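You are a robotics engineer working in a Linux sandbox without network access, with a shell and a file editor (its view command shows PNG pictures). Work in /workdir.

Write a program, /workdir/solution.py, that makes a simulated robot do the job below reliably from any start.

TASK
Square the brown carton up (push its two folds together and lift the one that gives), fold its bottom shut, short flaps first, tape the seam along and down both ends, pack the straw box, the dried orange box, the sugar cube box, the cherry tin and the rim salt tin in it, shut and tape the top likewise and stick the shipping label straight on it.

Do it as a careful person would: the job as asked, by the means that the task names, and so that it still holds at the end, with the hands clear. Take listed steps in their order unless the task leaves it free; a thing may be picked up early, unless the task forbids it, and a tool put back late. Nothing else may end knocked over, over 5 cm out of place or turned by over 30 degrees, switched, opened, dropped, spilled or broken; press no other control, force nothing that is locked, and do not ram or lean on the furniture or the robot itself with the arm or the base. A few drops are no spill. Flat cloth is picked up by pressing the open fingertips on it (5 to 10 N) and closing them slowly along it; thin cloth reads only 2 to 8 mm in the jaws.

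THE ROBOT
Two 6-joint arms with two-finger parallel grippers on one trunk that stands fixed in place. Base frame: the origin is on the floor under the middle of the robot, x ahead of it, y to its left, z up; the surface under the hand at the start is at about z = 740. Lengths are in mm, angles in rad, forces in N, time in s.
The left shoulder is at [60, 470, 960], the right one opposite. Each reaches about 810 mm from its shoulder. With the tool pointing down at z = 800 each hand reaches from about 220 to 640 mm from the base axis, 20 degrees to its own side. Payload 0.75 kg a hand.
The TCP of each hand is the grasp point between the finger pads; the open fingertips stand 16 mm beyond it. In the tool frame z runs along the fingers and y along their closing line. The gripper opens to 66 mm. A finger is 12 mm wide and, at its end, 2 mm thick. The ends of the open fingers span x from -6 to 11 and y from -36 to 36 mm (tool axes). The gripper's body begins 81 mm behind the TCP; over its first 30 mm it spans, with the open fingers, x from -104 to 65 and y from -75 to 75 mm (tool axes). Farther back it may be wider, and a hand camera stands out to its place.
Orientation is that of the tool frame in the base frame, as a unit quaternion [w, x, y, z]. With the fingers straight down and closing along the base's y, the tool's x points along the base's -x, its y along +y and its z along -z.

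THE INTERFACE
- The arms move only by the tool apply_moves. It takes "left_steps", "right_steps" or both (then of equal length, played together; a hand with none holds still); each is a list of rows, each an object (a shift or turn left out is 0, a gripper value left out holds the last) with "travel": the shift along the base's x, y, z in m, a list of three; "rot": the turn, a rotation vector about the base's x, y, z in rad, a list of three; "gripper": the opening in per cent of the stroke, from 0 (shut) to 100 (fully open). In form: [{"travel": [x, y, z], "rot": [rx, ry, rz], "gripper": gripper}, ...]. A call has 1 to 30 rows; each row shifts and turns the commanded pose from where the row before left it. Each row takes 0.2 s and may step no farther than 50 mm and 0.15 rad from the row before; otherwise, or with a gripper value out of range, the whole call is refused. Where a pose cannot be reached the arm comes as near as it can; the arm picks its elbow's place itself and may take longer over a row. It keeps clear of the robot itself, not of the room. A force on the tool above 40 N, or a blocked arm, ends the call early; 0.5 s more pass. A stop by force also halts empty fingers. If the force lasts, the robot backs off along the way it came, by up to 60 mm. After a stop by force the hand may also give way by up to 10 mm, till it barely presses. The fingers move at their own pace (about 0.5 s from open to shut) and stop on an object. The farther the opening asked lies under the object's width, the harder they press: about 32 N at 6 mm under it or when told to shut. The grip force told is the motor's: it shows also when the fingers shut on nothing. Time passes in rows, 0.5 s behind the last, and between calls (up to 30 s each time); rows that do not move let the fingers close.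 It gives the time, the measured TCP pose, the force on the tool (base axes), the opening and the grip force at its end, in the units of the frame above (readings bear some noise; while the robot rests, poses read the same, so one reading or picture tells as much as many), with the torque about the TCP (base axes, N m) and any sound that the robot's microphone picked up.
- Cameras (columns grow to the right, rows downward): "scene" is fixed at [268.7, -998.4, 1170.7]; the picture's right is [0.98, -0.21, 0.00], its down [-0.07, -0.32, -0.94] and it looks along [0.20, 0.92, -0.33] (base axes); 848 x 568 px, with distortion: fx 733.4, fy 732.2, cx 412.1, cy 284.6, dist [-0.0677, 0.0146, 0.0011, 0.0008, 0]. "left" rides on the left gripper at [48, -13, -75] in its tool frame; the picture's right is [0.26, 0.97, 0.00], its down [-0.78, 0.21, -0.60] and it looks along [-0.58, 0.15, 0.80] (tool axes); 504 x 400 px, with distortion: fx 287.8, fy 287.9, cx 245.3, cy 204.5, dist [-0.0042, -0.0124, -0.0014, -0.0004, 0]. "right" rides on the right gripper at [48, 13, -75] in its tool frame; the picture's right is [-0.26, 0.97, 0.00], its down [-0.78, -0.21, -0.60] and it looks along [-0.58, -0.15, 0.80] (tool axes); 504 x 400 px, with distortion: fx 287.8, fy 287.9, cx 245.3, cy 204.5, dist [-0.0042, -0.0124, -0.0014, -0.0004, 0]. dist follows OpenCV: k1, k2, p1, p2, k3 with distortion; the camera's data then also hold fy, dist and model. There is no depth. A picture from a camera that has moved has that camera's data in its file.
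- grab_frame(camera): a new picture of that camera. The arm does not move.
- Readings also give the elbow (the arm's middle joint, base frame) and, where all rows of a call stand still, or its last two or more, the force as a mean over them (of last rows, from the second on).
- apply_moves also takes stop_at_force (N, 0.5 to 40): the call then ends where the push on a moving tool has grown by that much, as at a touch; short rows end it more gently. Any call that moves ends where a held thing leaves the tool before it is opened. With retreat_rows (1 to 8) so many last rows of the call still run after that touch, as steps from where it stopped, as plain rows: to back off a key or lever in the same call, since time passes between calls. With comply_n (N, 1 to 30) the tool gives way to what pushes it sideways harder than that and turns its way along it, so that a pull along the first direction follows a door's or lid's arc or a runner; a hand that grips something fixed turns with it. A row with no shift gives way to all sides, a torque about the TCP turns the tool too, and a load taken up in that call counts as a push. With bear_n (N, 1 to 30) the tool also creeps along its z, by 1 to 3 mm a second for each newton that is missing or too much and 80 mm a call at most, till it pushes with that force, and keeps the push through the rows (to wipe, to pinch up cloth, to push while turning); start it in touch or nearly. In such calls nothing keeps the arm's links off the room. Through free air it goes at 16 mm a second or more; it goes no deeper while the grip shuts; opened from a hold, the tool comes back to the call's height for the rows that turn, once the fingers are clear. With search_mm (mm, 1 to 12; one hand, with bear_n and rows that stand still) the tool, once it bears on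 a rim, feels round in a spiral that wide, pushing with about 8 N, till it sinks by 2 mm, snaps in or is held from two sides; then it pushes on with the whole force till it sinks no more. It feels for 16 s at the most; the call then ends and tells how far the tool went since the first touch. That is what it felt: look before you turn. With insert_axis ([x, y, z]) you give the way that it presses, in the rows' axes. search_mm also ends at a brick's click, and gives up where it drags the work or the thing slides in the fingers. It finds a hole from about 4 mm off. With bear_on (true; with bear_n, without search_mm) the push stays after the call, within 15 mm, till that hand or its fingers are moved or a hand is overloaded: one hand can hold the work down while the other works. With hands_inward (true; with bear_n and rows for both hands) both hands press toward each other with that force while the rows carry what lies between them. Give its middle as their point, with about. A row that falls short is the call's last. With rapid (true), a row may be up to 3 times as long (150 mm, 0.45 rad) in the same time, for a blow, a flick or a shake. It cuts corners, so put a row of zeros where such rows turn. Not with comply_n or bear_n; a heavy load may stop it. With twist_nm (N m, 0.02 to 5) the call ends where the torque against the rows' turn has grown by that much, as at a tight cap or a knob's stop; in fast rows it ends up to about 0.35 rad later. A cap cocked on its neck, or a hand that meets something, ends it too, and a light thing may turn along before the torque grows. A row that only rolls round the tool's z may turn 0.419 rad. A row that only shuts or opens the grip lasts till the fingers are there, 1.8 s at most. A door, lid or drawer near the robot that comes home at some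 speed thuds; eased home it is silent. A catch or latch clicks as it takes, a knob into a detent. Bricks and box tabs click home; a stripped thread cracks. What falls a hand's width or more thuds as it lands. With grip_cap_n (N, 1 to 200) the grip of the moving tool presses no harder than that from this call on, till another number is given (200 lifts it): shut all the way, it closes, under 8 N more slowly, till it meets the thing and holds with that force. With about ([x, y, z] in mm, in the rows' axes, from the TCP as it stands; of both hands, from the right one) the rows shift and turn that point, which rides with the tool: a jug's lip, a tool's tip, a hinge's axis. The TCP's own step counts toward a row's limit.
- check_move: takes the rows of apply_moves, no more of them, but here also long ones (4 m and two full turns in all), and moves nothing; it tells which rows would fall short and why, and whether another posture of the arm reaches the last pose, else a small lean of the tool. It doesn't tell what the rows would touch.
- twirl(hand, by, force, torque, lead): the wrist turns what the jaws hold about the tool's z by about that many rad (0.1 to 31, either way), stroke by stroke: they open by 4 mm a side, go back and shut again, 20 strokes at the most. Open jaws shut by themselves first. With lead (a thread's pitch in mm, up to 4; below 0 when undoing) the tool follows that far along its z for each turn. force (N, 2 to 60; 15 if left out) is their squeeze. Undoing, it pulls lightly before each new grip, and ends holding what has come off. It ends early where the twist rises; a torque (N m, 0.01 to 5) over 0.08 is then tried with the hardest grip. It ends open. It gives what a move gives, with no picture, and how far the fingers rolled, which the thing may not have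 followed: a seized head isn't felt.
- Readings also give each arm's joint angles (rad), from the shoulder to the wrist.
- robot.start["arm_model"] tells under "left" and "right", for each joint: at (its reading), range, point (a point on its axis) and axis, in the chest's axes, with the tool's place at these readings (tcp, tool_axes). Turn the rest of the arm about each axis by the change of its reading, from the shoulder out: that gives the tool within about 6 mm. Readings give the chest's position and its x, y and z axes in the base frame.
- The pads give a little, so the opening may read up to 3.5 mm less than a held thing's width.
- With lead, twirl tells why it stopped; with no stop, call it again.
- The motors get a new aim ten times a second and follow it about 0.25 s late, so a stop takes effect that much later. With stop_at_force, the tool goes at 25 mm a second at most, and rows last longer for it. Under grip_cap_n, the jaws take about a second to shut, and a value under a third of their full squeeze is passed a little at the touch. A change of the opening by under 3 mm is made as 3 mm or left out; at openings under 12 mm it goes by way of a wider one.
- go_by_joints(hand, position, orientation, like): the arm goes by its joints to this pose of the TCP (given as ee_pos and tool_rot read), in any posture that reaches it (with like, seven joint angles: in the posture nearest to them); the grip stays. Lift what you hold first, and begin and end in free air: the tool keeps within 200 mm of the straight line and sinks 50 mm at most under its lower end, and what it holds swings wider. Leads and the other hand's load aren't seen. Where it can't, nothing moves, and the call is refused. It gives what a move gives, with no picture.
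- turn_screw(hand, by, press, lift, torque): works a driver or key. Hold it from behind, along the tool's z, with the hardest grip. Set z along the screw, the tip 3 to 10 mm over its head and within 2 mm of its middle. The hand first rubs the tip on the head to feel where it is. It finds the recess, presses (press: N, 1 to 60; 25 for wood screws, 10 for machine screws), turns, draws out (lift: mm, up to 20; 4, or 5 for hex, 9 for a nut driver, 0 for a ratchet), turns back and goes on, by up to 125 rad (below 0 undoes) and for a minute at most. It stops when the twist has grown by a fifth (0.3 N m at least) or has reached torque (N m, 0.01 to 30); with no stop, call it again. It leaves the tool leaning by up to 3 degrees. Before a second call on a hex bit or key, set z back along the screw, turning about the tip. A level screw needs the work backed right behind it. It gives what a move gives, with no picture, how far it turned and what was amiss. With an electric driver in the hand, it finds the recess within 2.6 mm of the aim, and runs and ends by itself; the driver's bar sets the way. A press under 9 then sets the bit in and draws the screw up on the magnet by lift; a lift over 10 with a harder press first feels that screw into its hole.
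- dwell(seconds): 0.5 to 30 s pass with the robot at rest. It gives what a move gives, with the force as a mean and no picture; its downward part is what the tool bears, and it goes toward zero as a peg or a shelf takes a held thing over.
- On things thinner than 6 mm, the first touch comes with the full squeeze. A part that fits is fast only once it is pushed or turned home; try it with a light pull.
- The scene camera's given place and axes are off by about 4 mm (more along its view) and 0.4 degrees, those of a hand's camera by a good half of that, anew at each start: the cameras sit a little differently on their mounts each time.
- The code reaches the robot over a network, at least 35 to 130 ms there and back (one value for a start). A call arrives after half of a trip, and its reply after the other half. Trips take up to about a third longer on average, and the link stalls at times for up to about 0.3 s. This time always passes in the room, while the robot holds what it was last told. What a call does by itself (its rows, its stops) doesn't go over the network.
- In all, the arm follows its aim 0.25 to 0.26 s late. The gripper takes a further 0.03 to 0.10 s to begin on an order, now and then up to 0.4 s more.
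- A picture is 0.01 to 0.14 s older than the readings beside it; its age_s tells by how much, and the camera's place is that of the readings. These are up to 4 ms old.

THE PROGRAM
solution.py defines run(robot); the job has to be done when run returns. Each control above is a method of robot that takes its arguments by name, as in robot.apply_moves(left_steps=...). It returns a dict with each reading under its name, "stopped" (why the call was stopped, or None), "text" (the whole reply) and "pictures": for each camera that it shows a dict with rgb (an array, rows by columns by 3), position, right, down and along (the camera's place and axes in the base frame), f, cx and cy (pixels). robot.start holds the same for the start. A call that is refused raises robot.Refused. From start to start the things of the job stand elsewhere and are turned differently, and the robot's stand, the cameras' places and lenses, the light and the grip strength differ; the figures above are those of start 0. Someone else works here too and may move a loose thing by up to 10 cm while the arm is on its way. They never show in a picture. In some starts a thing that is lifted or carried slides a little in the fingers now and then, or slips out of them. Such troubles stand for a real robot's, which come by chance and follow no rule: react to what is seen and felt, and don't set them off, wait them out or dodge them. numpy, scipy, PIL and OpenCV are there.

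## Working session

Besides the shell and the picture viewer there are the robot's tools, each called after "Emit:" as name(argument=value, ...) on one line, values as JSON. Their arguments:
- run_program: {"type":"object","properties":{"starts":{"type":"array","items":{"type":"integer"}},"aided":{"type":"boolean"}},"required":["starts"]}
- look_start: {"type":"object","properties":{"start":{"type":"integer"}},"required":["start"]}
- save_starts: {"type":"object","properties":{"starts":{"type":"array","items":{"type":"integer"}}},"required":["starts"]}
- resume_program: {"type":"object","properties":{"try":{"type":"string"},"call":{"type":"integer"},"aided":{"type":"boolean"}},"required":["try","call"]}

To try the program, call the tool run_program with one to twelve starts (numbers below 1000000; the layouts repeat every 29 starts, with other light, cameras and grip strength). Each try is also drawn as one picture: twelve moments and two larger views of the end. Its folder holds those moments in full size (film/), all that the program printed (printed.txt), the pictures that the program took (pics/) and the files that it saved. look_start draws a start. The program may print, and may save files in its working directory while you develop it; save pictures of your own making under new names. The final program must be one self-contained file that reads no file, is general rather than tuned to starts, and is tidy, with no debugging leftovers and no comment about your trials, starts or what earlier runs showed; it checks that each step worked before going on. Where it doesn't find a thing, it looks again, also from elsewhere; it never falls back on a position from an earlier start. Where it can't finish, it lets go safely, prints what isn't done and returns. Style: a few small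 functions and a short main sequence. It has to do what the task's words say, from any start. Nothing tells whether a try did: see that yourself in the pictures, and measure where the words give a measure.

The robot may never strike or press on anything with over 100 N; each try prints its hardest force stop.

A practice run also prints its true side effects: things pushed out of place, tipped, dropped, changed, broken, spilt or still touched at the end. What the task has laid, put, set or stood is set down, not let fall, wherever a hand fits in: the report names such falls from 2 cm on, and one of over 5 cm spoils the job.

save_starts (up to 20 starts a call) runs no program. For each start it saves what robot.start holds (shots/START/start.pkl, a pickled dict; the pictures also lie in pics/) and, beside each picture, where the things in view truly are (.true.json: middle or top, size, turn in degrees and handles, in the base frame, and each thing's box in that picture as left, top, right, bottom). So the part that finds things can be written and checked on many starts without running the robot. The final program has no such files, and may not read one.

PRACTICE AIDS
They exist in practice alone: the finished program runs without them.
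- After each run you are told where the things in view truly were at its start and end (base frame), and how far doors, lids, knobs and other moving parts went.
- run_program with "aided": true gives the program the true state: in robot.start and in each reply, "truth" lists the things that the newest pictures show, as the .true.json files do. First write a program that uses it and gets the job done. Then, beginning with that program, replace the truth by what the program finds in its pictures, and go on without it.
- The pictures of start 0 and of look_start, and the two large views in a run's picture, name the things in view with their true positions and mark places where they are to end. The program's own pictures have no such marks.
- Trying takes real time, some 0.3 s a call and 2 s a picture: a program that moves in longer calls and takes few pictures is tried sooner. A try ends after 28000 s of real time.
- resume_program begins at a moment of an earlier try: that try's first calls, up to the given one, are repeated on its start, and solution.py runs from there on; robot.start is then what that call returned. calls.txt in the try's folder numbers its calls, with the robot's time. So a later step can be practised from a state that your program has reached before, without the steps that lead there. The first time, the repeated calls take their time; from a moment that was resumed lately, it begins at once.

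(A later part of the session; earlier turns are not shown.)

```bash
cd /workdir && grep "  tape" runs/108_*/log.txt | cut -c1-330 | head -90
```

```text
runs/108_start106/log.txt:  tape [0.88 0.86 0.89 0.84 0.86 0.9  0.88 0.89 0.82 0.82 0.8  0.83 0.79 0.78 0.76 0.7  0.67 0.61 0.54 0.48 0.42 0.35 0.32] [0.08 0.07 0.09 0.09 0.07 0.07 0.05 0.04 0.05 0.04 0.04 0.05 0.05 0.05 0.07 0.08 0.07 0.07 0.1  0.09 0.1  0.14 0.14]
runs/108_start106/log.txt:  tape [0.13 0.13 0.14] [0.21 0.17 0.18]
runs/108_start106/log.txt:  tape [1.08 1.07 0.92] [-0.    0.    0.04]
runs/108_start106/log.txt:  tape [0.87 0.88 0.86 0.85 0.86 0.84 0.85 0.84 0.83 0.83 0.81 0.78 0.77 0.75 0.7  0.66 0.59 0.51 0.43 0.34 0.27 0.23 0.22] [0.05 0.06 0.05 0.05 0.05 0.04 0.03 0.04 0.05 0.03 0.04 0.03 0.03 0.04 0.06 0.06 0.07 0.08 0.09 0.09 0.13 0.13 0.15]
runs/108_start106/log.txt:  tape [0.19 0.15 0.1 ] [0.18 0.16 0.19]
runs/108_start106/log.txt:  tape [0.5  0.41 0.33] [0.05 0.05 0.09]
runs/108_start107/log.txt:  tape [-0.    0.55  0.84  0.86  0.84  0.8   0.84  0.84  0.83  0.79  0.8   0.79  0.79  0.79  0.78  0.76  0.73  0.72  0.69  0.66  0.66  0.63  0.64] [0.03 0.05 0.07 0.06 0.06 0.07 0.06 0.04 0.04 0.04 0.03 0.05 0.04 0.07 0.08 0.08 0.09 0.07 0.09 0.11 0.1  0.12 0.13]
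runs/108_start107/log.txt:  tape [-0.   -0.01 -0.01] [-0.01 -0.   -0.01]
runs/108_start107/log.txt:  tape [1.09 1.04 1.06] [0.02 0.05 0.05]
runs/108_start107/log.txt:  tape [0.02 0.59 0.83 0.84 0.86 0.84 0.84 0.85 0.81 0.78 0.8  0.78 0.78 0.78 0.77 0.76 0.74 0.72 0.7  0.67 0.65 0.64 0.65] [0.01 0.05 0.07 0.08 0.06 0.06 0.06 0.04 0.04 0.05 0.03 0.05 0.06 0.06 0.06 0.07 0.08 0.08 0.08 0.1  0.11 0.12 0.12]
runs/108_start107/log.txt:  tape [ 0.01  0.   -0.01] [-0.  0.  0.]
runs/108_start107/log.txt:  tape [1.06 1.01 0.95] [0.01 0.03 0.07]
runs/108_start107/log.txt:  tape [0.84 0.85 0.83 0.84 0.83 0.8  0.83 0.8  0.78 0.79 0.79 0.79 0.79 0.78 0.77 0.76 0.74 0.71 0.69 0.66 0.64 0.63 0.63] [0.06 0.06 0.07 0.07 0.07 0.07 0.06 0.05 0.04 0.04 0.04 0.05 0.04 0.06 0.06 0.07 0.08 0.07 0.09 0.11 0.12 0.12 0.12]
runs/108_start107/log.txt:  tape [0.23 0.19 0.21] [0.14 0.15 0.15]
runs/108_start107/log.txt:  tape [1.05 1.08 1.05] [0.04 0.02 0.03]
runs/108_start107/log.txt:  tape [0.9  0.84 0.83 0.85 0.83 0.81 0.84 0.82 0.8  0.8  0.8  0.8  0.8  0.79 0.76 0.75 0.73 0.68 0.63 0.61 0.58 0.56 0.56] [0.03 0.04 0.05 0.04 0.04 0.04 0.02 0.03 0.03 0.03 0.03 0.04 0.04 0.05 0.06 0.07 0.06 0.07 0.08 0.09 0.11 0.1  0.1 ]
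runs/108_start107/log.txt:  tape [0.19 0.15 0.15] [0.16 0.16 0.17]
runs/108_start107/log.txt:  tape [0.95 0.92 0.94] [-0.06  0.01 -0.01]
runs/108_start109/log.txt:  tape [0.84 0.82 0.8  0.83 0.82 0.81 0.83 0.8  0.83 0.81 0.79 0.8  0.79 0.79 0.77 0.77 0.73 0.71 0.68 0.64 0.61 0.58 0.57] [0.06 0.07 0.08 0.08 0.07 0.07 0.06 0.05 0.04 0.05 0.04 0.05 0.05 0.06 0.05 0.08 0.07 0.06 0.09 0.11 0.1  0.11 0.11]
runs/108_start109/log.txt:  tape [0.18 0.17 0.16] [0.15 0.17 0.14]
runs/108_start109/log.txt:  tape [1.03 1.07 1.08] [0.05 0.06 0.05]
runs/108_start109/log.txt:  tape [0.85 0.84 0.84 0.85 0.83 0.85 0.83 0.81 0.82 0.8  0.81 0.79 0.79 0.79 0.77 0.74 0.7  0.66 0.62 0.58 0.55 0.51 0.49] [0.04 0.05 0.05 0.05 0.06 0.03 0.03 0.04 0.05 0.04 0.04 0.04 0.05 0.07 0.06 0.06 0.05 0.07 0.09 0.07 0.09 0.1  0.09]
runs/108_start109/log.txt:  tape [0.14 0.12 0.12] [0.16 0.18 0.19]
runs/108_start109/log.txt:  tape [0.75 0.68 0.54] [0.01 0.04 0.09]
runs/108_start110/log.txt:  tape [0.85 0.85 0.87 0.85 0.83 0.83 0.82 0.84 0.81 0.83 0.79 0.8  0.82 0.81 0.8  0.81 0.81 0.75 0.72 0.72 0.69 0.69 0.67] [0.07 0.07 0.06 0.07 0.07 0.06 0.05 0.04 0.05 0.04 0.03 0.05 0.04 0.05 0.08 0.08 0.06 0.08 0.1  0.09 0.1  0.12 0.1 ]
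runs/108_start110/log.txt:  tape [0.17 0.12 0.13] [0.16 0.17 0.18]
runs/108_start110/log.txt:  tape [1.02 1.   1.01] [0.03 0.04 0.06]
runs/108_start110/log.txt:  tape [0.87 0.84 0.87 0.84 0.86 0.82 0.84 0.83 0.84 0.81 0.83 0.85 0.81 0.77 0.83 0.79 0.77 0.73 0.73 0.7  0.66 0.69 0.65] [0.04 0.04 0.05 0.05 0.04 0.04 0.05 0.03 0.03 0.03 0.04 0.03 0.04 0.05 0.04 0.05 0.06 0.07 0.07 0.08 0.08 0.09 0.08]
runs/108_start110/log.txt:  tape [0.23 0.15 0.16] [0.16 0.17 0.15]
runs/108_start110/log.txt:  tape [0.78 0.71 0.6 ] [-0.    0.    0.04]
runs/108_start111/log.txt:  tape [0.88 0.85 0.85 0.85 0.84 0.84 0.84 0.84 0.82 0.85 0.83 0.82 0.8  0.81 0.79 0.78 0.76 0.74 0.71 0.68 0.65 0.65 0.65] [0.05 0.06 0.08 0.08 0.07 0.06 0.05 0.04 0.05 0.04 0.03 0.05 0.06 0.06 0.07 0.08 0.06 0.07 0.09 0.1  0.09 0.09 0.09]
runs/108_start111/log.txt:  tape [0.15 0.1  0.12] [0.17 0.16 0.19]
runs/108_start111/log.txt:  tape [1.05 1.04 1.05] [-0.04 -0.01 -0.01]
runs/108_start111/log.txt:  tape [0.86 0.89 0.85 0.85 0.84 0.85 0.85 0.85 0.85 0.83 0.82 0.82 0.83 0.79 0.78 0.77 0.74 0.71 0.67 0.64 0.61 0.58 0.58] [0.04 0.04 0.05 0.03 0.06 0.03 0.02 0.04 0.04 0.03 0.04 0.04 0.04 0.06 0.05 0.06 0.06 0.07 0.08 0.06 0.08 0.09 0.07]
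runs/108_start111/log.txt:  tape [0.14 0.12 0.13] [0.22 0.2  0.2 ]
runs/108_start111/log.txt:  tape [0.79 0.7  0.6 ] [0.   0.03 0.06]
runs/108_start113/log.txt:  tape [0.83 0.82 0.81 0.81 0.8  0.8  0.81 0.8  0.79 0.79 0.78 0.78 0.77 0.77 0.75 0.73 0.7  0.67 0.62 0.58 0.54 0.51 0.52] [0.06 0.06 0.08 0.07 0.06 0.06 0.06 0.04 0.04 0.05 0.03 0.04 0.05 0.07 0.07 0.08 0.09 0.08 0.09 0.11 0.12 0.1  0.12]
runs/108_start113/log.txt:  tape [0.25 0.21 0.21] [0.14 0.14 0.16]
runs/108_start113/log.txt:  tape [1.06 1.03 1.02] [0.02 0.03 0.03]
runs/108_start113/log.txt:  tape [0.84 0.82 0.84 0.82 0.81 0.81 0.8  0.81 0.8  0.77 0.78 0.77 0.76 0.75 0.73 0.7  0.65 0.61 0.55 0.51 0.47 0.44 0.43] [0.03 0.04 0.05 0.05 0.05 0.03 0.03 0.03 0.04 0.03 0.03 0.04 0.04 0.06 0.05 0.06 0.07 0.08 0.1  0.09 0.1  0.1  0.1 ]
runs/108_start113/log.txt:  tape [0.13 0.15 0.12] [0.18 0.16 0.17]
runs/108_start113/log.txt:  tape [0.71 0.59 0.49] [0.06 0.07 0.07]
runs/108_start115/log.txt:  tape [0.91 0.87 0.83 0.86 0.85 0.84 0.83 0.86 0.83 0.84 0.83 0.84 0.83 0.83 0.83 0.79 0.78 0.77 0.75 0.72 0.71 0.7  0.67] [0.05 0.05 0.07 0.06 0.06 0.05 0.05 0.04 0.04 0.05 0.03 0.04 0.05 0.06 0.06 0.07 0.08 0.07 0.08 0.09 0.09 0.09 0.09]
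runs/108_start115/log.txt:  tape [0.27 0.27 0.22] [0.17 0.16 0.15]
runs/108_start115/log.txt:  tape [1.03 1.03 1.03] [-0.02  0.01  0.01]
runs/108_start115/log.txt:  tape [0.89 0.9  0.86 0.86 0.85 0.85 0.85 0.86 0.82 0.84 0.82 0.81 0.84 0.81 0.78 0.77 0.76 0.73 0.68 0.67 0.67 0.66 0.66] [0.03 0.03 0.04 0.03 0.04 0.03 0.03 0.04 0.05 0.03 0.03 0.04 0.04 0.05 0.05 0.05 0.05 0.06 0.07 0.07 0.08 0.08 0.07]
runs/108_start115/log.txt:  tape [0.19 0.17 0.18] [0.18 0.19 0.18]
runs/108_start115/log.txt:  tape [0.7  0.58 0.5 ] [-0.2  -0.15 -0.11]
runs/108_start122/log.txt:  tape [0.88 0.89 0.86 0.86 0.88 0.89 0.84 0.86 0.85 0.82 0.82 0.82 0.8  0.8  0.78 0.75 0.71 0.66 0.62 0.59 0.55 0.51 0.52] [0.07 0.07 0.07 0.08 0.07 0.05 0.06 0.05 0.04 0.04 0.04 0.05 0.03 0.06 0.08 0.07 0.07 0.07 0.08 0.08 0.11 0.12 0.11]
runs/108_start122/log.txt:  tape [0.14 0.11 0.11] [0.15 0.16 0.16]
runs/108_start122/log.txt:  tape [1.13 1.06 1.08] [0.01 0.02 0.  ]
runs/108_start122/log.txt:  tape [0.   0.76 0.9  0.88 0.88 0.87 0.87 0.89 0.83 0.82 0.81 0.81 0.79 0.78 0.75 0.71 0.66 0.61 0.54 0.49 0.44 0.4  0.39] [0.   0.04 0.05 0.05 0.04 0.03 0.02 0.03 0.04 0.02 0.04 0.04 0.04 0.04 0.04 0.06 0.05 0.08 0.08 0.08 0.08 0.11 0.11]
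runs/108_start122/log.txt:  tape [ 0. -0. -0.] [0.01 0.03 0.02]
runs/108_start122/log.txt:  tape [0.82 0.75 0.63] [0.01 0.03 0.06]
runs/108_start122/log.txt:  tape [0.02 0.78 0.84 0.85 0.86 0.88 0.86 0.86 0.86 0.86 0.81 0.8  0.79 0.77 0.74 0.72 0.67 0.61 0.56 0.5  0.44 0.41 0.4 ] [0.01 0.04 0.05 0.05 0.05 0.03 0.03 0.04 0.04 0.03 0.03 0.03 0.04 0.05 0.05 0.05 0.05 0.07 0.08 0.08 0.09 0.09 0.1 ]
runs/108_start122/log.txt:  tape [ 0.   -0.02 -0.01] [0.02 0.03 0.03]
runs/108_start122/log.txt:  tape [0.9  0.79 0.67] [-0.02  0.01  0.03]
runs/108_start122/log.txt:  tape [0.87 0.85 0.86 0.84 0.86 0.86 0.86 0.84 0.82 0.82 0.83 0.82 0.81 0.79 0.75 0.71 0.67 0.59 0.54 0.48 0.42 0.39 0.36] [0.04 0.05 0.05 0.05 0.04 0.03 0.02 0.03 0.04 0.03 0.04 0.05 0.04 0.04 0.05 0.05 0.05 0.07 0.07 0.07 0.09 0.11 0.1 ]
runs/108_start122/log.txt:  tape [0.26 0.21 0.2 ] [0.15 0.15 0.16]
runs/108_start122/log.txt:  tape [0.88 0.75 0.65] [-0.02  0.01  0.08]
runs/108_start125/log.txt:  tape [0.85 0.83 0.83 0.83 0.82 0.81 0.8  0.8  0.79 0.78 0.78 0.78 0.76 0.77 0.77 0.73 0.72 0.7  0.67 0.66 0.66 0.66 0.66] [0.05 0.06 0.06 0.06 0.06 0.07 0.07 0.05 0.05 0.05 0.04 0.05 0.06 0.06 0.07 0.08 0.08 0.08 0.1  0.1  0.1  0.09 0.1 ]
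runs/108_start125/log.txt:  tape [0.18 0.15 0.15] [0.13 0.16 0.16]
runs/108_start125/log.txt:  tape [1.06 1.07 1.05] [-0.02  0.01  0.03]
runs/108_start125/log.txt:  tape [0.88 0.86 0.85 0.84 0.82 0.84 0.84 0.82 0.82 0.8  0.76 0.77 0.76 0.75 0.73 0.71 0.69 0.66 0.62 0.61 0.56 0.55 0.55] [0.03 0.03 0.04 0.04 0.05 0.04 0.03 0.04 0.04 0.03 0.04 0.04 0.04 0.06 0.05 0.05 0.06 0.07 0.08 0.07 0.09 0.09 0.08]
runs/108_start125/log.txt:  tape [0.14 0.1  0.07] [0.19 0.2  0.22]
runs/108_start125/log.txt:  tape [1.09 1.08 1.08] [-0.03 -0.03 -0.02]
runs/108_start128/log.txt:  tape [0.85 0.83 0.84 0.84 0.85 0.84 0.83 0.82 0.81 0.79 0.81 0.81 0.78 0.78 0.77 0.71 0.68 0.67 0.62 0.59 0.55 0.52 0.52] [0.06 0.06 0.07 0.07 0.07 0.07 0.05 0.04 0.04 0.04 0.03 0.04 0.05 0.06 0.06 0.07 0.08 0.07 0.09 0.11 0.1  0.1  0.11]
runs/108_start128/log.txt:  tape [0.21 0.18 0.18] [0.17 0.14 0.14]
runs/108_start128/log.txt:  tape [1.08 1.03 1.06] [-0.    0.    0.01]
runs/108_start128/log.txt:  tape [0.85 0.85 0.83 0.84 0.82 0.85 0.83 0.83 0.8  0.83 0.81 0.79 0.8  0.78 0.73 0.73 0.66 0.6  0.54 0.48 0.45 0.41 0.37] [0.03 0.03 0.05 0.03 0.04 0.03 0.03 0.04 0.04 0.03 0.03 0.03 0.04 0.05 0.05 0.06 0.06 0.07 0.09 0.08 0.09 0.09 0.09]
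runs/108_start128/log.txt:  tape [0.19 0.17 0.16] [0.18 0.15 0.16]
runs/108_start128/log.txt:  tape [0.79 0.66 0.57] [0.   0.02 0.06]
runs/108_start129/log.txt:  tape [0.86 0.85 0.84 0.83 0.84 0.83 0.82 0.82 0.82 0.81 0.8  0.81 0.8  0.8  0.78 0.75 0.73 0.69 0.66 0.62 0.6  0.57 0.58] [0.06 0.06 0.07 0.08 0.07 0.07 0.06 0.06 0.05 0.05 0.04 0.05 0.05 0.07 0.07 0.08 0.09 0.08 0.09 0.1  0.1  0.1  0.11]
runs/108_start129/log.txt:  tape [0.26 0.21 0.2 ] [0.14 0.16 0.15]
runs/108_start129/log.txt:  tape [1.13 1.13 1.11] [0.04 0.   0.  ]
runs/108_start129/log.txt:  tape [0.88 0.84 0.84 0.83 0.84 0.82 0.82 0.81 0.81 0.79 0.8  0.79 0.78 0.77 0.75 0.71 0.67 0.63 0.58 0.53 0.49 0.45 0.45] [0.04 0.05 0.05 0.04 0.05 0.04 0.03 0.04 0.05 0.03 0.04 0.04 0.05 0.06 0.06 0.07 0.06 0.08 0.09 0.08 0.09 0.09 0.09]
runs/108_start129/log.txt:  tape [0.19 0.16 0.16] [0.16 0.16 0.17]
runs/108_start129/log.txt:  tape [1.07 1.05 1.03] [-0.06 -0.04 -0.03]
runs/108_start133/log.txt:  tape [0.86 0.84 0.85 0.83 0.82 0.87 0.81 0.84 0.83 0.84 0.79 0.77 0.77 0.77 0.76 0.74 0.73 0.7  0.68 0.66 0.65 0.65 0.66] [0.05 0.07 0.07 0.08 0.08 0.06 0.07 0.06 0.05 0.04 0.04 0.06 0.05 0.06 0.06 0.08 0.08 0.07 0.09 0.09 0.09 0.08 0.09]
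runs/108_start133/log.txt:  tape [0.17 0.15 0.13] [0.21 0.18 0.18]
runs/108_start133/log.txt:  tape [-0.02  0.16  1.11] [-0.02 -0.04 -0.03]
runs/108_start133/log.txt:  tape [0.91 0.92 0.86 0.86 0.87 0.84 0.81 0.83 0.84 0.82 0.79 0.78 0.78 0.78 0.76 0.74 0.72 0.71 0.67 0.66 0.65 0.64 0.66] [0.05 0.07 0.07 0.07 0.08 0.06 0.06 0.06 0.05 0.04 0.05 0.05 0.05 0.07 0.07 0.09 0.07 0.07 0.07 0.09 0.1  0.07 0.11]
runs/108_start133/log.txt:  tape [0.14 0.12 0.12] [0.18 0.18 0.16]
runs/108_start133/log.txt:  tape [1.11 1.22 1.1 ] [-0.05 -0.06 -0.02]
runs/108_start133/log.txt:  tape [0.89 0.86 0.85 0.84 0.87 0.83 0.84 0.82 0.79 0.81 0.8  0.79 0.78 0.78 0.76 0.76 0.72 0.68 0.64 0.62 0.59 0.36 0.01] [0.05 0.04 0.06 0.04 0.05 0.04 0.03 0.04 0.05 0.04 0.03 0.04 0.05 0.06 0.08 0.06 0.06 0.08 0.09 0.09 0.1  0.08 0.  ]
runs/108_start133/log.txt:  tape [0.13 0.11 0.1 ] [0.18 0.17 0.19]
runs/108_start133/log.txt:  tape [0.   0.15 0.74] [-0.02  0.03  0.02]
runs/108_start133/log.txt:  tape [ 0.85  0.9   0.85  0.84  0.87  0.85  0.85  0.86  0.79  0.8   0.79  0.78  0.77  0.76  0.76  0.73  0.71  0.67  0.64  0.61  0.59  0.37 -0.  ] [0.04 0.04 0.04 0.04 0.05 0.03 0.03 0.04 0.05 0.04 0.03 0.04 0.06 0.06 0.06 0.06 0.06 0.06 0.09 0.07 0.09 0.08 0.01]
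runs/108_start133/log.txt:  tape [0.12 0.09 0.1 ] [0.19 0.17 0.18]
runs/108_start133/log.txt:  tape [-0.02  0.13  0.72] [0.02 0.02 0.05]
```

```bash
cd /workdir && wc -l core.py see.py steps.py job.py && cat job.py
```

```text
  699 core.py
  322 see.py
  607 steps.py
  465 job.py
 2093 total
from steps import *


# ---------------------------------------------------------------- sharing out the table

class Bench:
    """The things on the table, and the places where the carton has its short flaps folded, is taped and is packed."""

    def __init__(self, rig):
        self.flat, views = persist(3, lambda attempt: survey(rig), lambda: park(rig, *rig.arms))
        self.items, self.gun, self.label = all_items(), tape_gun(), shipping_label(self.flat)
        views += [look_at(rig, arm, *at) for arm, at in ((rig.left, (450, 380)), (rig.right, (500, -430)))]
        for thing in (*self.items, self.gun, self.label):
            if not thing.find(views[-2:]):
                thing.find(views)
            seek(rig, thing); rig.item(thing, 'seen')
        self.gun_home = self.gun.pose
        self.plan(rig)

    def plan(self, rig):
        corners = [apply(self.flat, block(0 * Z, (274, 410, 0)))] + [apply(item.pose, item.parts[0]) for item in self.items]
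        self.sure = cv2.convexHull(np.vstack(corners)[:, :2].astype(np.float32))
        self.packed, self.carton = [], None
        x = np.clip(410, self.flat[0, 3] - 60, self.flat[0, 3] + 40)
        self.short = max(((x, y, 3) for y in (-30, -10, 10)), key=lambda place: min(
            20, self.off_gun(place), self.hand_room(at_ends, stood(standing(*place, ON_FLAPS)))))
        self.plan_taping(rig.right)

        def bother(place):
            landing = end_over_end(standing(*self.taping, ON_FLAPS), standing(*place, ON_BOTTOM))[-1]
            return (-min(15, self.hand_room(at_sides, landing), 100 * ease(rig.right, [at_sides(landing)[1]])),
                    sum(self.hinders(rig.left, item, item.pose, place) for item in self.items))

        self.packing = min(((x + more, 470 - np.sqrt(reach ** 2 - (x + more - 60) ** 2), heading)
                            for reach in (565, 540) for more in (0, -20, 20, 40) for heading in (85, 75, 100)), key=bother)

    def off_gun(self, place):
        return clearance(apply(standing(*place, 30), lattice((-124, -89, 0), (124, 89, 0), 15)), self.gun.solids())

    def hand_room(self, hands, carton):
        """How far the right hand stays from the gun while it takes hold of the carton or lets it go."""
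        return clearance(np.vstack([hand_at(hands(carton, gap)[1], STROKE) for gap in (0, 25)]), self.gun.solids())

    def plan_taping(self, arm):
        """The hand has to get to the gun beside the carton, with it to both ends of the seam, and then to the empty carton."""
        hand = np.vstack([hand_at(tool, 46) for tool in tipping(arm, self.gun.pose)])

        def merit(place):
            carton = standing(*place, ON_FLAPS)
            strokes = [[taping(carton, gun_grip(pitch), *stage) for stage in ((-END, 9, 15), (0, -12, 32), (END + 12, -12, 55))]
                       for pitch in (41, 51)]
            return min(0.25, self.off_gun(place) / 80, clearance(hand, [upright_solid(carton)]) / 150,
                       *(ease(arm, stroke) for stroke in strokes),
                       1 if self.packed else self.hand_room(at_sides, end_over_end(carton, carton)[0]) / 120)

        self.taping = max(product(self.short[0] - vec(0, 20, 35), range(-70, 21, 10), (60, 63, 66, 69)), key=merit); print('taping', self.taping, merit(self.taping))

    def solids(self, item, carton, gone=()):
        """The table, and all else that a hand has to keep clear of while it takes this item."""
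        others = [thing for thing in (*self.items, self.gun) if thing not in (item, *gone, *self.packed)]
        return [(pose((500, 0, TABLE - 56)), (900, 2000, 100)), PLATFORM, carton,
                *(solid for thing in others for solid in thing.solids())]

    def passage(self, packing):
        """The room that the carton takes on its way."""
        stops = [standing(*place, 0) for place in (self.short, self.taping, packing, self.short)]
        passage = [upright_solid(between(a, b, t)) for a, b in zip(stops, stops[1:]) for t in (0, 0.33, 0.67)]
        return passage + [(self.flat @ pose(Y * 230), (50, 50, 100))] * (self.carton is None)

    def hinders(self, arm, item, at, packing):
        """True if an item there is in the carton's way, or cannot be packed from there."""
        solids = self.solids(item, upright_solid(standing(*packing, 0)), self.items[:self.items.index(item)])
        return clearance(item.rim(at), self.passage(packing)) < 8 or best_grip(arm, item, at, packing_grips(item), solids)[0] < 0.08


def packing_grips(item):
    return [pose(axes=turn(Z, yaw)) @ item_grip(item, item.slot[2]) for yaw in yaws(item)]


def any_grips(item):
    """Grips from the plainest to the farthest reaching: askew or tilted, as far as the open fingers still clear the item."""
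    def breadth(askew, tilt):
        return item.size[1] + 0.45 * abs(askew) + 0.5 * abs(tilt)

    end = item.size[0] / 2 - 18
    places = [(0, 0)] + [(along, askew) for askew in (0, 14, -14, 28, -28) for along in (end, -end) if not item.round]
    kinds = sorted(((*place, tilt) for place in places for tilt in (0, 18, -18)), key=lambda kind: breadth(*kind[1:]))
    return [pose(X * along, turn(Z, yaw + askew)) @ item_grip(item, pitch, tilt)
            for along, askew, tilt in kinds if breadth(askew, tilt) < STROKE + 2
            for pitch in (0, 20, -20, 35, -35, 50, -50) for yaw in yaws(item)]


def best_grip(arm, item, at, grips, solids, ample=0.18):
    """The first grip that leaves ample room, or else the roomiest, and that room: below 0 there is none."""
    best = -2, None
    for grip in grips:
        way = lifting(arm, at @ grip)
        room = ease(arm, way)
        if room > best[0]:
            best = max(best, (min(room, clearance(swept(arm, item, way), solids) / 40), grip), key=lambda option: option[0])
        if best[0] > ample:
            break
    return best


def free_spot(arm, bench, item, grip, obstacle):
    """Where the table is sure to be, the item is no longer in the way, and the hand can set it down."""
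    solids = bench.solids(item, (obstacle[0], np.add(obstacle[1], (20, 20, 0))))
    spots = sorted(((x, y) for x in range(240, 660, 20) for y in range(100, 600, 20)
                    if cv2.pointPolygonTest(bench.sure, (x, y), True) > item.size[1] / 4),
                   key=lambda spot: np.hypot(spot[0] - bench.flat[0, 3], spot[1] - 300))
    for margin in (25, 12):
        for at in (on_table(*spot, heading) for spot in spots for heading in range(0, 360, 30)):
            if (clearance(item.rim(at), solids[1:]) > margin and best_grip(arm, item, at, [grip], solids)[0] > 0.1
                    and not bench.hinders(arm, item, at, bench.packing)):
                return at
    raise Failed(f"there is no room for the {item.name}")


# ---------------------------------------------------------------- moving the items

def withdraw(rig, *arms):
    """Let go, lift the hands straight off and park them."""
    for arm in arms:
        rig.resync(arm)
        with suppress(Failed):
            rig.grip(arm, min(STROKE, rig.width(arm) + 14), grip_cap_n=200)
            rig.go(arm, *(higher(arm, arm.goal, max(0, 1010 - arm.goal[2, 3]) * share) for share in (0.3, 1)))
    park(rig, *arms)


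def pick_up(rig, arm, item, choose):
    """Take the item with the grip that choose() finds for the place where it lies. Returns that grip."""
    for _ in range(4):
        grip, expected = choose(), item.pose
        way = lifting(arm, item.pose @ grip)
        above(rig, {arm: way[-1]}, 0, {arm: STROKE})
        rig.go(arm, easiest(arm, [[way[0] @ pose(X * by)] for by in (30, 15, 0)], 0.05)[0], speed=180)
        found = item.find([rig.look(arm)], item.tumbled); rig.item(item, 'seen')
        if found and np.all(np.less(gap(expected, item.pose), (12, 0.2))):
            item.pose = pose(item.pose[:3, 3], expected[:3, :3])      # the heading shows better from above
            break
        rig.go(arm, way[-1], speed=180)
        seek(rig, item, not found)
        if np.all(np.less(gap(expected, item.pose), (6, 0.1))):
            above(rig, {arm: way[-1]}, 0, {arm: STROKE})
            break
    else:
        raise Failed(f"the {item.name} is not seen clearly")
    way = lifting(arm, item.pose @ grip)
    rig.go(arm, way[0], way[1], grip=STROKE if grip[1, 1] ** 2 < 0.95 and not item.round else opening(item))
    rig.settle(arm)
    rig.go(arm, way[2], speed=60)
    rig.settle(arm, within=2.5)
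    rig.grip(arm, 0, grip_cap_n=12); rig.item(item, 'gripped', arm, grip)
    if not holds(rig, arm, item):
        raise Failed(f"the fingers missed the {item.name}")
    rig.go(arm, shifted(way[2], Z * 10), speed=50)
    rig.go(arm, *way[3:], grip_cap_n=200); rig.item(item, 'lifted', arm, grip)
    if not holds(rig, arm, item):
        raise Failed(f"the {item.name} slipped from the fingers")
    return grip


def holds(rig, arm, item):
    return abs(rig.width(arm) - item.size[1] - 2) < 9


def set_down(rig, arm, item, way):
    """Follow the way to its end, or till the item meets the ground a little sooner, let go there and come back."""
    above(rig, {arm: way[0]}, 0)
    rig.go(arm, way[1])
    rig.settle(arm, within=2)
    rig.go(arm, *way[2:-1], speed=90)
    rig.settle(arm); rig.item(item, 'over', arm)
    with suppress(Failed):
        rig.go(arm, way[-1], speed=50); rig.item(item, 'down', arm)
    rig.grip(arm, rig.width(arm) + 14)
    rig.go(arm, *way[-2::-1]); rig.item(item, 'left', arm)


def carry(rig, arm, item, choose, way_for):
    """Pick the item up and set it down by the way that suits its grip. If that fails, it goes back where it was."""
    grip = pick_up(rig, arm, item, choose)
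    try:
        set_down(rig, arm, item, way_for(grip))
    except Failed:
        if holds(rig, arm, item):
            rig.go(arm, higher(arm, arm.goal, max(0, 990 - arm.goal[2, 3])))
            set_down(rig, arm, item, lowering(arm, item.pose @ grip))
        raise


def lowering(arm, tool):
    way = lifting(arm, shifted(tool, Z))
    return [way[-1], *way[:3]]


def move_item(rig, bench, arm, item, obstacle, spot):
    def choose():
        room, grip = best_grip(arm, item, item.pose, any_grips(item), bench.solids(item, obstacle))
        if room < 0.02:
            raise Failed(f"the {item.name} is out of reach")
        return grip

    def way_for(grip):
        targets.append(spot(grip))
        return lowering(arm, targets[0] @ grip)

    targets = []
    carry(rig, arm, item, choose, way_for)
    item.pose, item.floor = targets[0], targets[0][2, 3] - TABLE
    seek(rig, item)


def recover_item(rig, item):
    withdraw(rig, *rig.arms)
    seek(rig, item, True); rig.item(item, 'seen'); print(item.size)


def clear_away(rig, bench, item, obstacle):
    """Move an item that hinders. What the left hand cannot reach, the right one passes it by way of the flat carton."""
    left, right = rig.arms

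    def on_carton(grip):
        return max((on_table(bench.flat[0, 3], 0, heading, 11) for heading in range(0, 360, 30)), key=lambda at: min(
            ease(right, lifting(right, at @ grip)), best_grip(left, item, at, any_grips(item), [])[0]))

    if bench.carton is None and item.pose[1, 3] < 60:
        if best_grip(left, item, item.pose, any_grips(item), bench.solids(item, obstacle))[0] < 0.08:
            move_item(rig, bench, right, item, obstacle, on_carton)
            park(rig, right)
    move_item(rig, bench, left, item, obstacle, lambda grip: free_spot(left, bench, item, grip, obstacle))


def pack(rig, bench, item):
    arm, walls = rig.left, upright_solid(bench.carton)

    def choose():
        for _ in range(3):
            room, grip = best_grip(arm, item, item.pose, packing_grips(item), bench.solids(item, walls), 0.4)
            if room > 0.03:
                return grip
            clear_away(rig, bench, item, walls)
        raise Failed(f"the {item.name} cannot be taken from where it lies")

    carry(rig, arm, item, choose, lambda grip: stowing(arm, bench.carton, item))


# ---------------------------------------------------------------- the job

def retry(rig, step, tries=3):
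    return persist(tries, step, lambda: withdraw(rig, *rig.arms))


def make_room(rig, bench):
    def clear(item):
        if bench.hinders(rig.left, item, item.pose, bench.packing):
            clear_away(rig, bench, item, (bench.flat, (274, 410, 20)))
            if clearance(item.rim(item.pose), bench.passage(bench.packing)) < 0:
                raise Failed(f"the {item.name} is still in the way")

    for item in bench.items:
        persist(5, lambda attempt: clear(item), lambda: recover_item(rig, item))
    park(rig, *rig.arms); rig.mark('cleared')


def erect(rig, bench):
    def find(*squares):
        bench.carton, square, _ = locate(rig, bench.carton, squares=squares); rig.where(bench.carton, square)
        return square

    def square(attempt):
        angle = find(2, 40, 65, 92)
        for _ in range(3):
            if angle < 80:
                bench.carton = open_further(rig, bench.carton, angle if angle > 12 else 2, attempt, bench.gun)
                angle = find(42, 65, 2) if angle < 20 else find(92, 65, 40)
        if angle < 80:
            raise Failed("the carton did not stay square")

    def stand(attempt):
        if attempt:
            square(attempt)
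        if clearance(hand_at(at_ends(bench.carton, 22)[1], STROKE), bench.label.solids()) < 25:
            nudge(rig, bench.carton, 70)
            bench.carton = bench.carton @ pose(X * 70)
            find(92)
        goal = standing(*bench.short, ON_FLAPS)
        stand_up(rig, bench.carton, goal)
        bench.carton = locate(rig, goal)[0]; rig.where(bench.carton)

    bench.carton = bench.flat @ pose(Y * (LENGTH + WIDTH) / 2) @ lying(2)
    retry(rig, square, 8); rig.mark('square')
    retry(rig, stand); rig.mark('stood')


def bring(rig, bench, place, upper):
    """Find the standing carton and slide it to this place. Returns the state of its upper flaps."""
    goal = standing(*place, bench.carton[2, 3] - TABLE)
    for _ in range(4):
        bench.carton, square, upper = locate(rig, bench.carton, upper); rig.where(bench.carton, square, upper)
        if np.all(np.less(gap(bench.carton, goal), (15, 0.1))) or any(upper[::2]):
            return upper
        swivel(rig, bench.carton, goal)
        bench.carton = goal
    raise Failed("the carton could not be slid into place")


def return_gun(rig, gun, home):
    """Lay the gun down at its home. If it has slipped from the hand elsewhere, take it up again for that."""
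    def astray():
        seek(rig, gun); rig.item(gun, 'seen')
        return np.any(np.greater(gap(gun.pose, home), (28, 0.42)))

    if not has_gun(rig):
        withdraw(rig, rig.right)
        if not astray():
            return
        take_gun(rig, gun)
    put_gun_back(rig, home)
    gun.pose = home
    if astray():
        raise Failed("the tape gun is not back in its place")


def tape(rig, bench, bare):
    """Tape the seam that the left hand holds shut. The gun goes back to its place whatever comes of it."""
    def fetch(attempt):
        take_gun(rig, bench.gun)
        grip = gun_in_hand(rig); print('in hand', rig.dbg); rig.mem['grip'] = grip; rig.mark('gun')
        return grip

    def put_back():
        persist(4, lambda attempt: return_gun(rig, bench.gun, bench.gun_home), lambda: rig.resync(rig.right))

    seek(rig, bench.gun); rig.item(bench.gun, 'seen')
    distance, angle = gap(bench.gun.pose, bench.gun_home)
    bench.gun_home = between(bench.gun.pose, bench.gun_home, 1 / max(1, distance / 25, angle / 0.3))
    try:
        tape_seam(rig, bench.carton, persist(3, fetch, put_back), bare)
    finally:
        put_back()


def close_end(rig, bench):
    def short_flaps(attempt):
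        bring(rig, bench, bench.short, OPEN)
        fold_short_flaps(rig, bench.carton); rig.mark('short')
        if not all(bring(rig, bench, bench.taping, SHORT_SHUT)[1::2]):
            raise Failed("a short flap did not stay folded")

    def seam(attempt):
        flaps = bring(rig, bench, bench.taping, FLAP_STATES[-2]) if attempt else SHORT_SHUT
        bare = bare_stretches(rig, bench.carton) if flaps == SHUT else (True, True, True)
        if not any(bare):
            return
        if flaps == SHUT:
            above(rig, {rig.left: holding_seam(bench.carton, 50)}, 100, {rig.left: 0})
            hold_down(rig, holding_seam(bench.carton, 50), 12)
        else:
            fold_long_flaps(rig, bench.carton, flaps); rig.mark('long')
        check_shut([rig.right])
        tape(rig, bench, bare)
        lift(rig, rig.left, 100)
        check_shut(rig.arms)
        if any(bare_stretches(rig, bench.carton)):
            raise Failed("the tape does not cover the seam and both ends")

    def check_shut(arms):
        bench.carton, square, flaps = locate(rig, bench.carton, SHUT, arms); rig.where(bench.carton, square, flaps)
        if flaps != SHUT:
            raise Failed("a long flap did not stay shut")

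    bench.plan_taping(rig.right)
    retry(rig, short_flaps); rig.mark('swivelled')
    retry(rig, seam, 4); rig.mark('taped')


def turn_upright(rig, bench):
    def turn_over(attempt):
        if attempt:
            bench.carton = locate(rig, bench.carton, SHUT)[0]
        goal = standing(*bench.packing, ON_BOTTOM)
        roll_over(rig, at_sides, end_over_end(bench.carton, goal), Y); rig.mark('flipped')
        bench.carton = locate(rig, goal)[0]

    retry(rig, turn_over)
    retry(rig, lambda attempt: bring(rig, bench, bench.packing, OPEN))
    park(rig, rig.right); rig.mark('upright')


def fill(rig, bench):
    def stow(item, attempt):
        if attempt:
            bring(rig, bench, bench.packing, OPEN)
            park(rig, rig.right)
            if shows_inside(rig, bench.carton, item):
                return
            seek(rig, item, True); rig.item(item, 'seen'); print(item.size)
        pack(rig, bench, item)
        if not shows_inside(rig, bench.carton, item):
            raise Failed(f"the {item.name} is not in the carton")

    for item in bench.items:
        retry(rig, lambda attempt: stow(item, attempt), 5)
        bench.packed.append(item)
    rig.mark('filled')


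def stick_label(rig, bench):
    left, right = rig.arms
    closed = bench.carton, (LENGTH + 2 * BOARD, WIDTH + 2 * BOARD, 2 * ON_BOTTOM)

    def merit(askew, pitch, along):
        spot = label_spot(bench.carton, along)
        taking, leaving = peeling(right, bench.label.pose, askew, pitch), laying(right, spot, label_grip(askew, STEEP))
        hand = np.vstack([hand_at(tool, 28) for tool in taking])
        return min(0.22, ease(right, taking), ease(right, leaving), ease(left, [dabbing(spot, -44)]),
                   clearance(apply(leaving[-4], HAND_BODY), [closed]) / 50,
                   clearance(hand, bench.gun.solids()) / 90, (clearance(hand, [PLATFORM]) + 6) / 50)

    def take(attempt):
        seek(rig, bench.label); rig.item(bench.label, 'seen')
        choices = product((-15, -30, -8, -22, 0, -45), (20, 30), (25, 10, 45))
        askew, pitch, along = max((choice for choice in choices if choice[:2] not in tried), key=lambda choice: merit(*choice)); print('askew', askew, pitch, along, merit(askew, pitch, along))
        tried.append((askew, pitch))
        peel_label(rig, peeling(right, bench.label.pose, askew, pitch))
        grip = label_grip(askew, STEEP)
        hover = laying(right, label_spot(bench.carton, along), grip)[0]
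        above(rig, {right: hover}, 100)
        rig.go(right, hover); rig.lab('hover')
        return along, inverse(label_at(rig, right.tool @ inverse(grip), PINCH, DROOP)) @ right.tool

    tried = []
    park(rig, left)
    along, grip = retry(rig, take)
    lay_label(rig, label_spot(bench.carton, along), grip)
    spot = label_spot(locate(rig, bench.carton, SHUT)[0], along)
    shift, askew = gap(label_at(rig, spot, 0 * Z, 0), spot); print('label off by', shift, np.degrees(askew)); rig.lab('end'); rig.angles()
    if askew > 0.14:
        raise Failed("the shipping label lies askew")


JOB = [("clearing the carton's way", make_room),
       ("squaring the carton up", erect),
       ("shutting and taping the bottom", close_end),
       ("turning the carton upright", turn_upright),
       ("packing the five things", fill),
       ("shutting and taping the top", close_end),
       ("sticking the label on", stick_label)]


def run(robot):
    rig, to_do = Rig(robot), list(JOB)
    try:
        bench = Bench(rig); rig.mem['bench'] = bench; rig.mark('bench')
        while to_do:
            to_do[0][1](rig, bench)
            to_do.pop(0)
        print("The carton is packed, taped and labelled.")
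    except Failed as trouble:
        print(f"Stopped, as {trouble}. Not done: {'; '.join(name for name, _ in to_do)}."); rig.snap()
    with suppress(Failed):
        withdraw(rig, *rig.arms)
```

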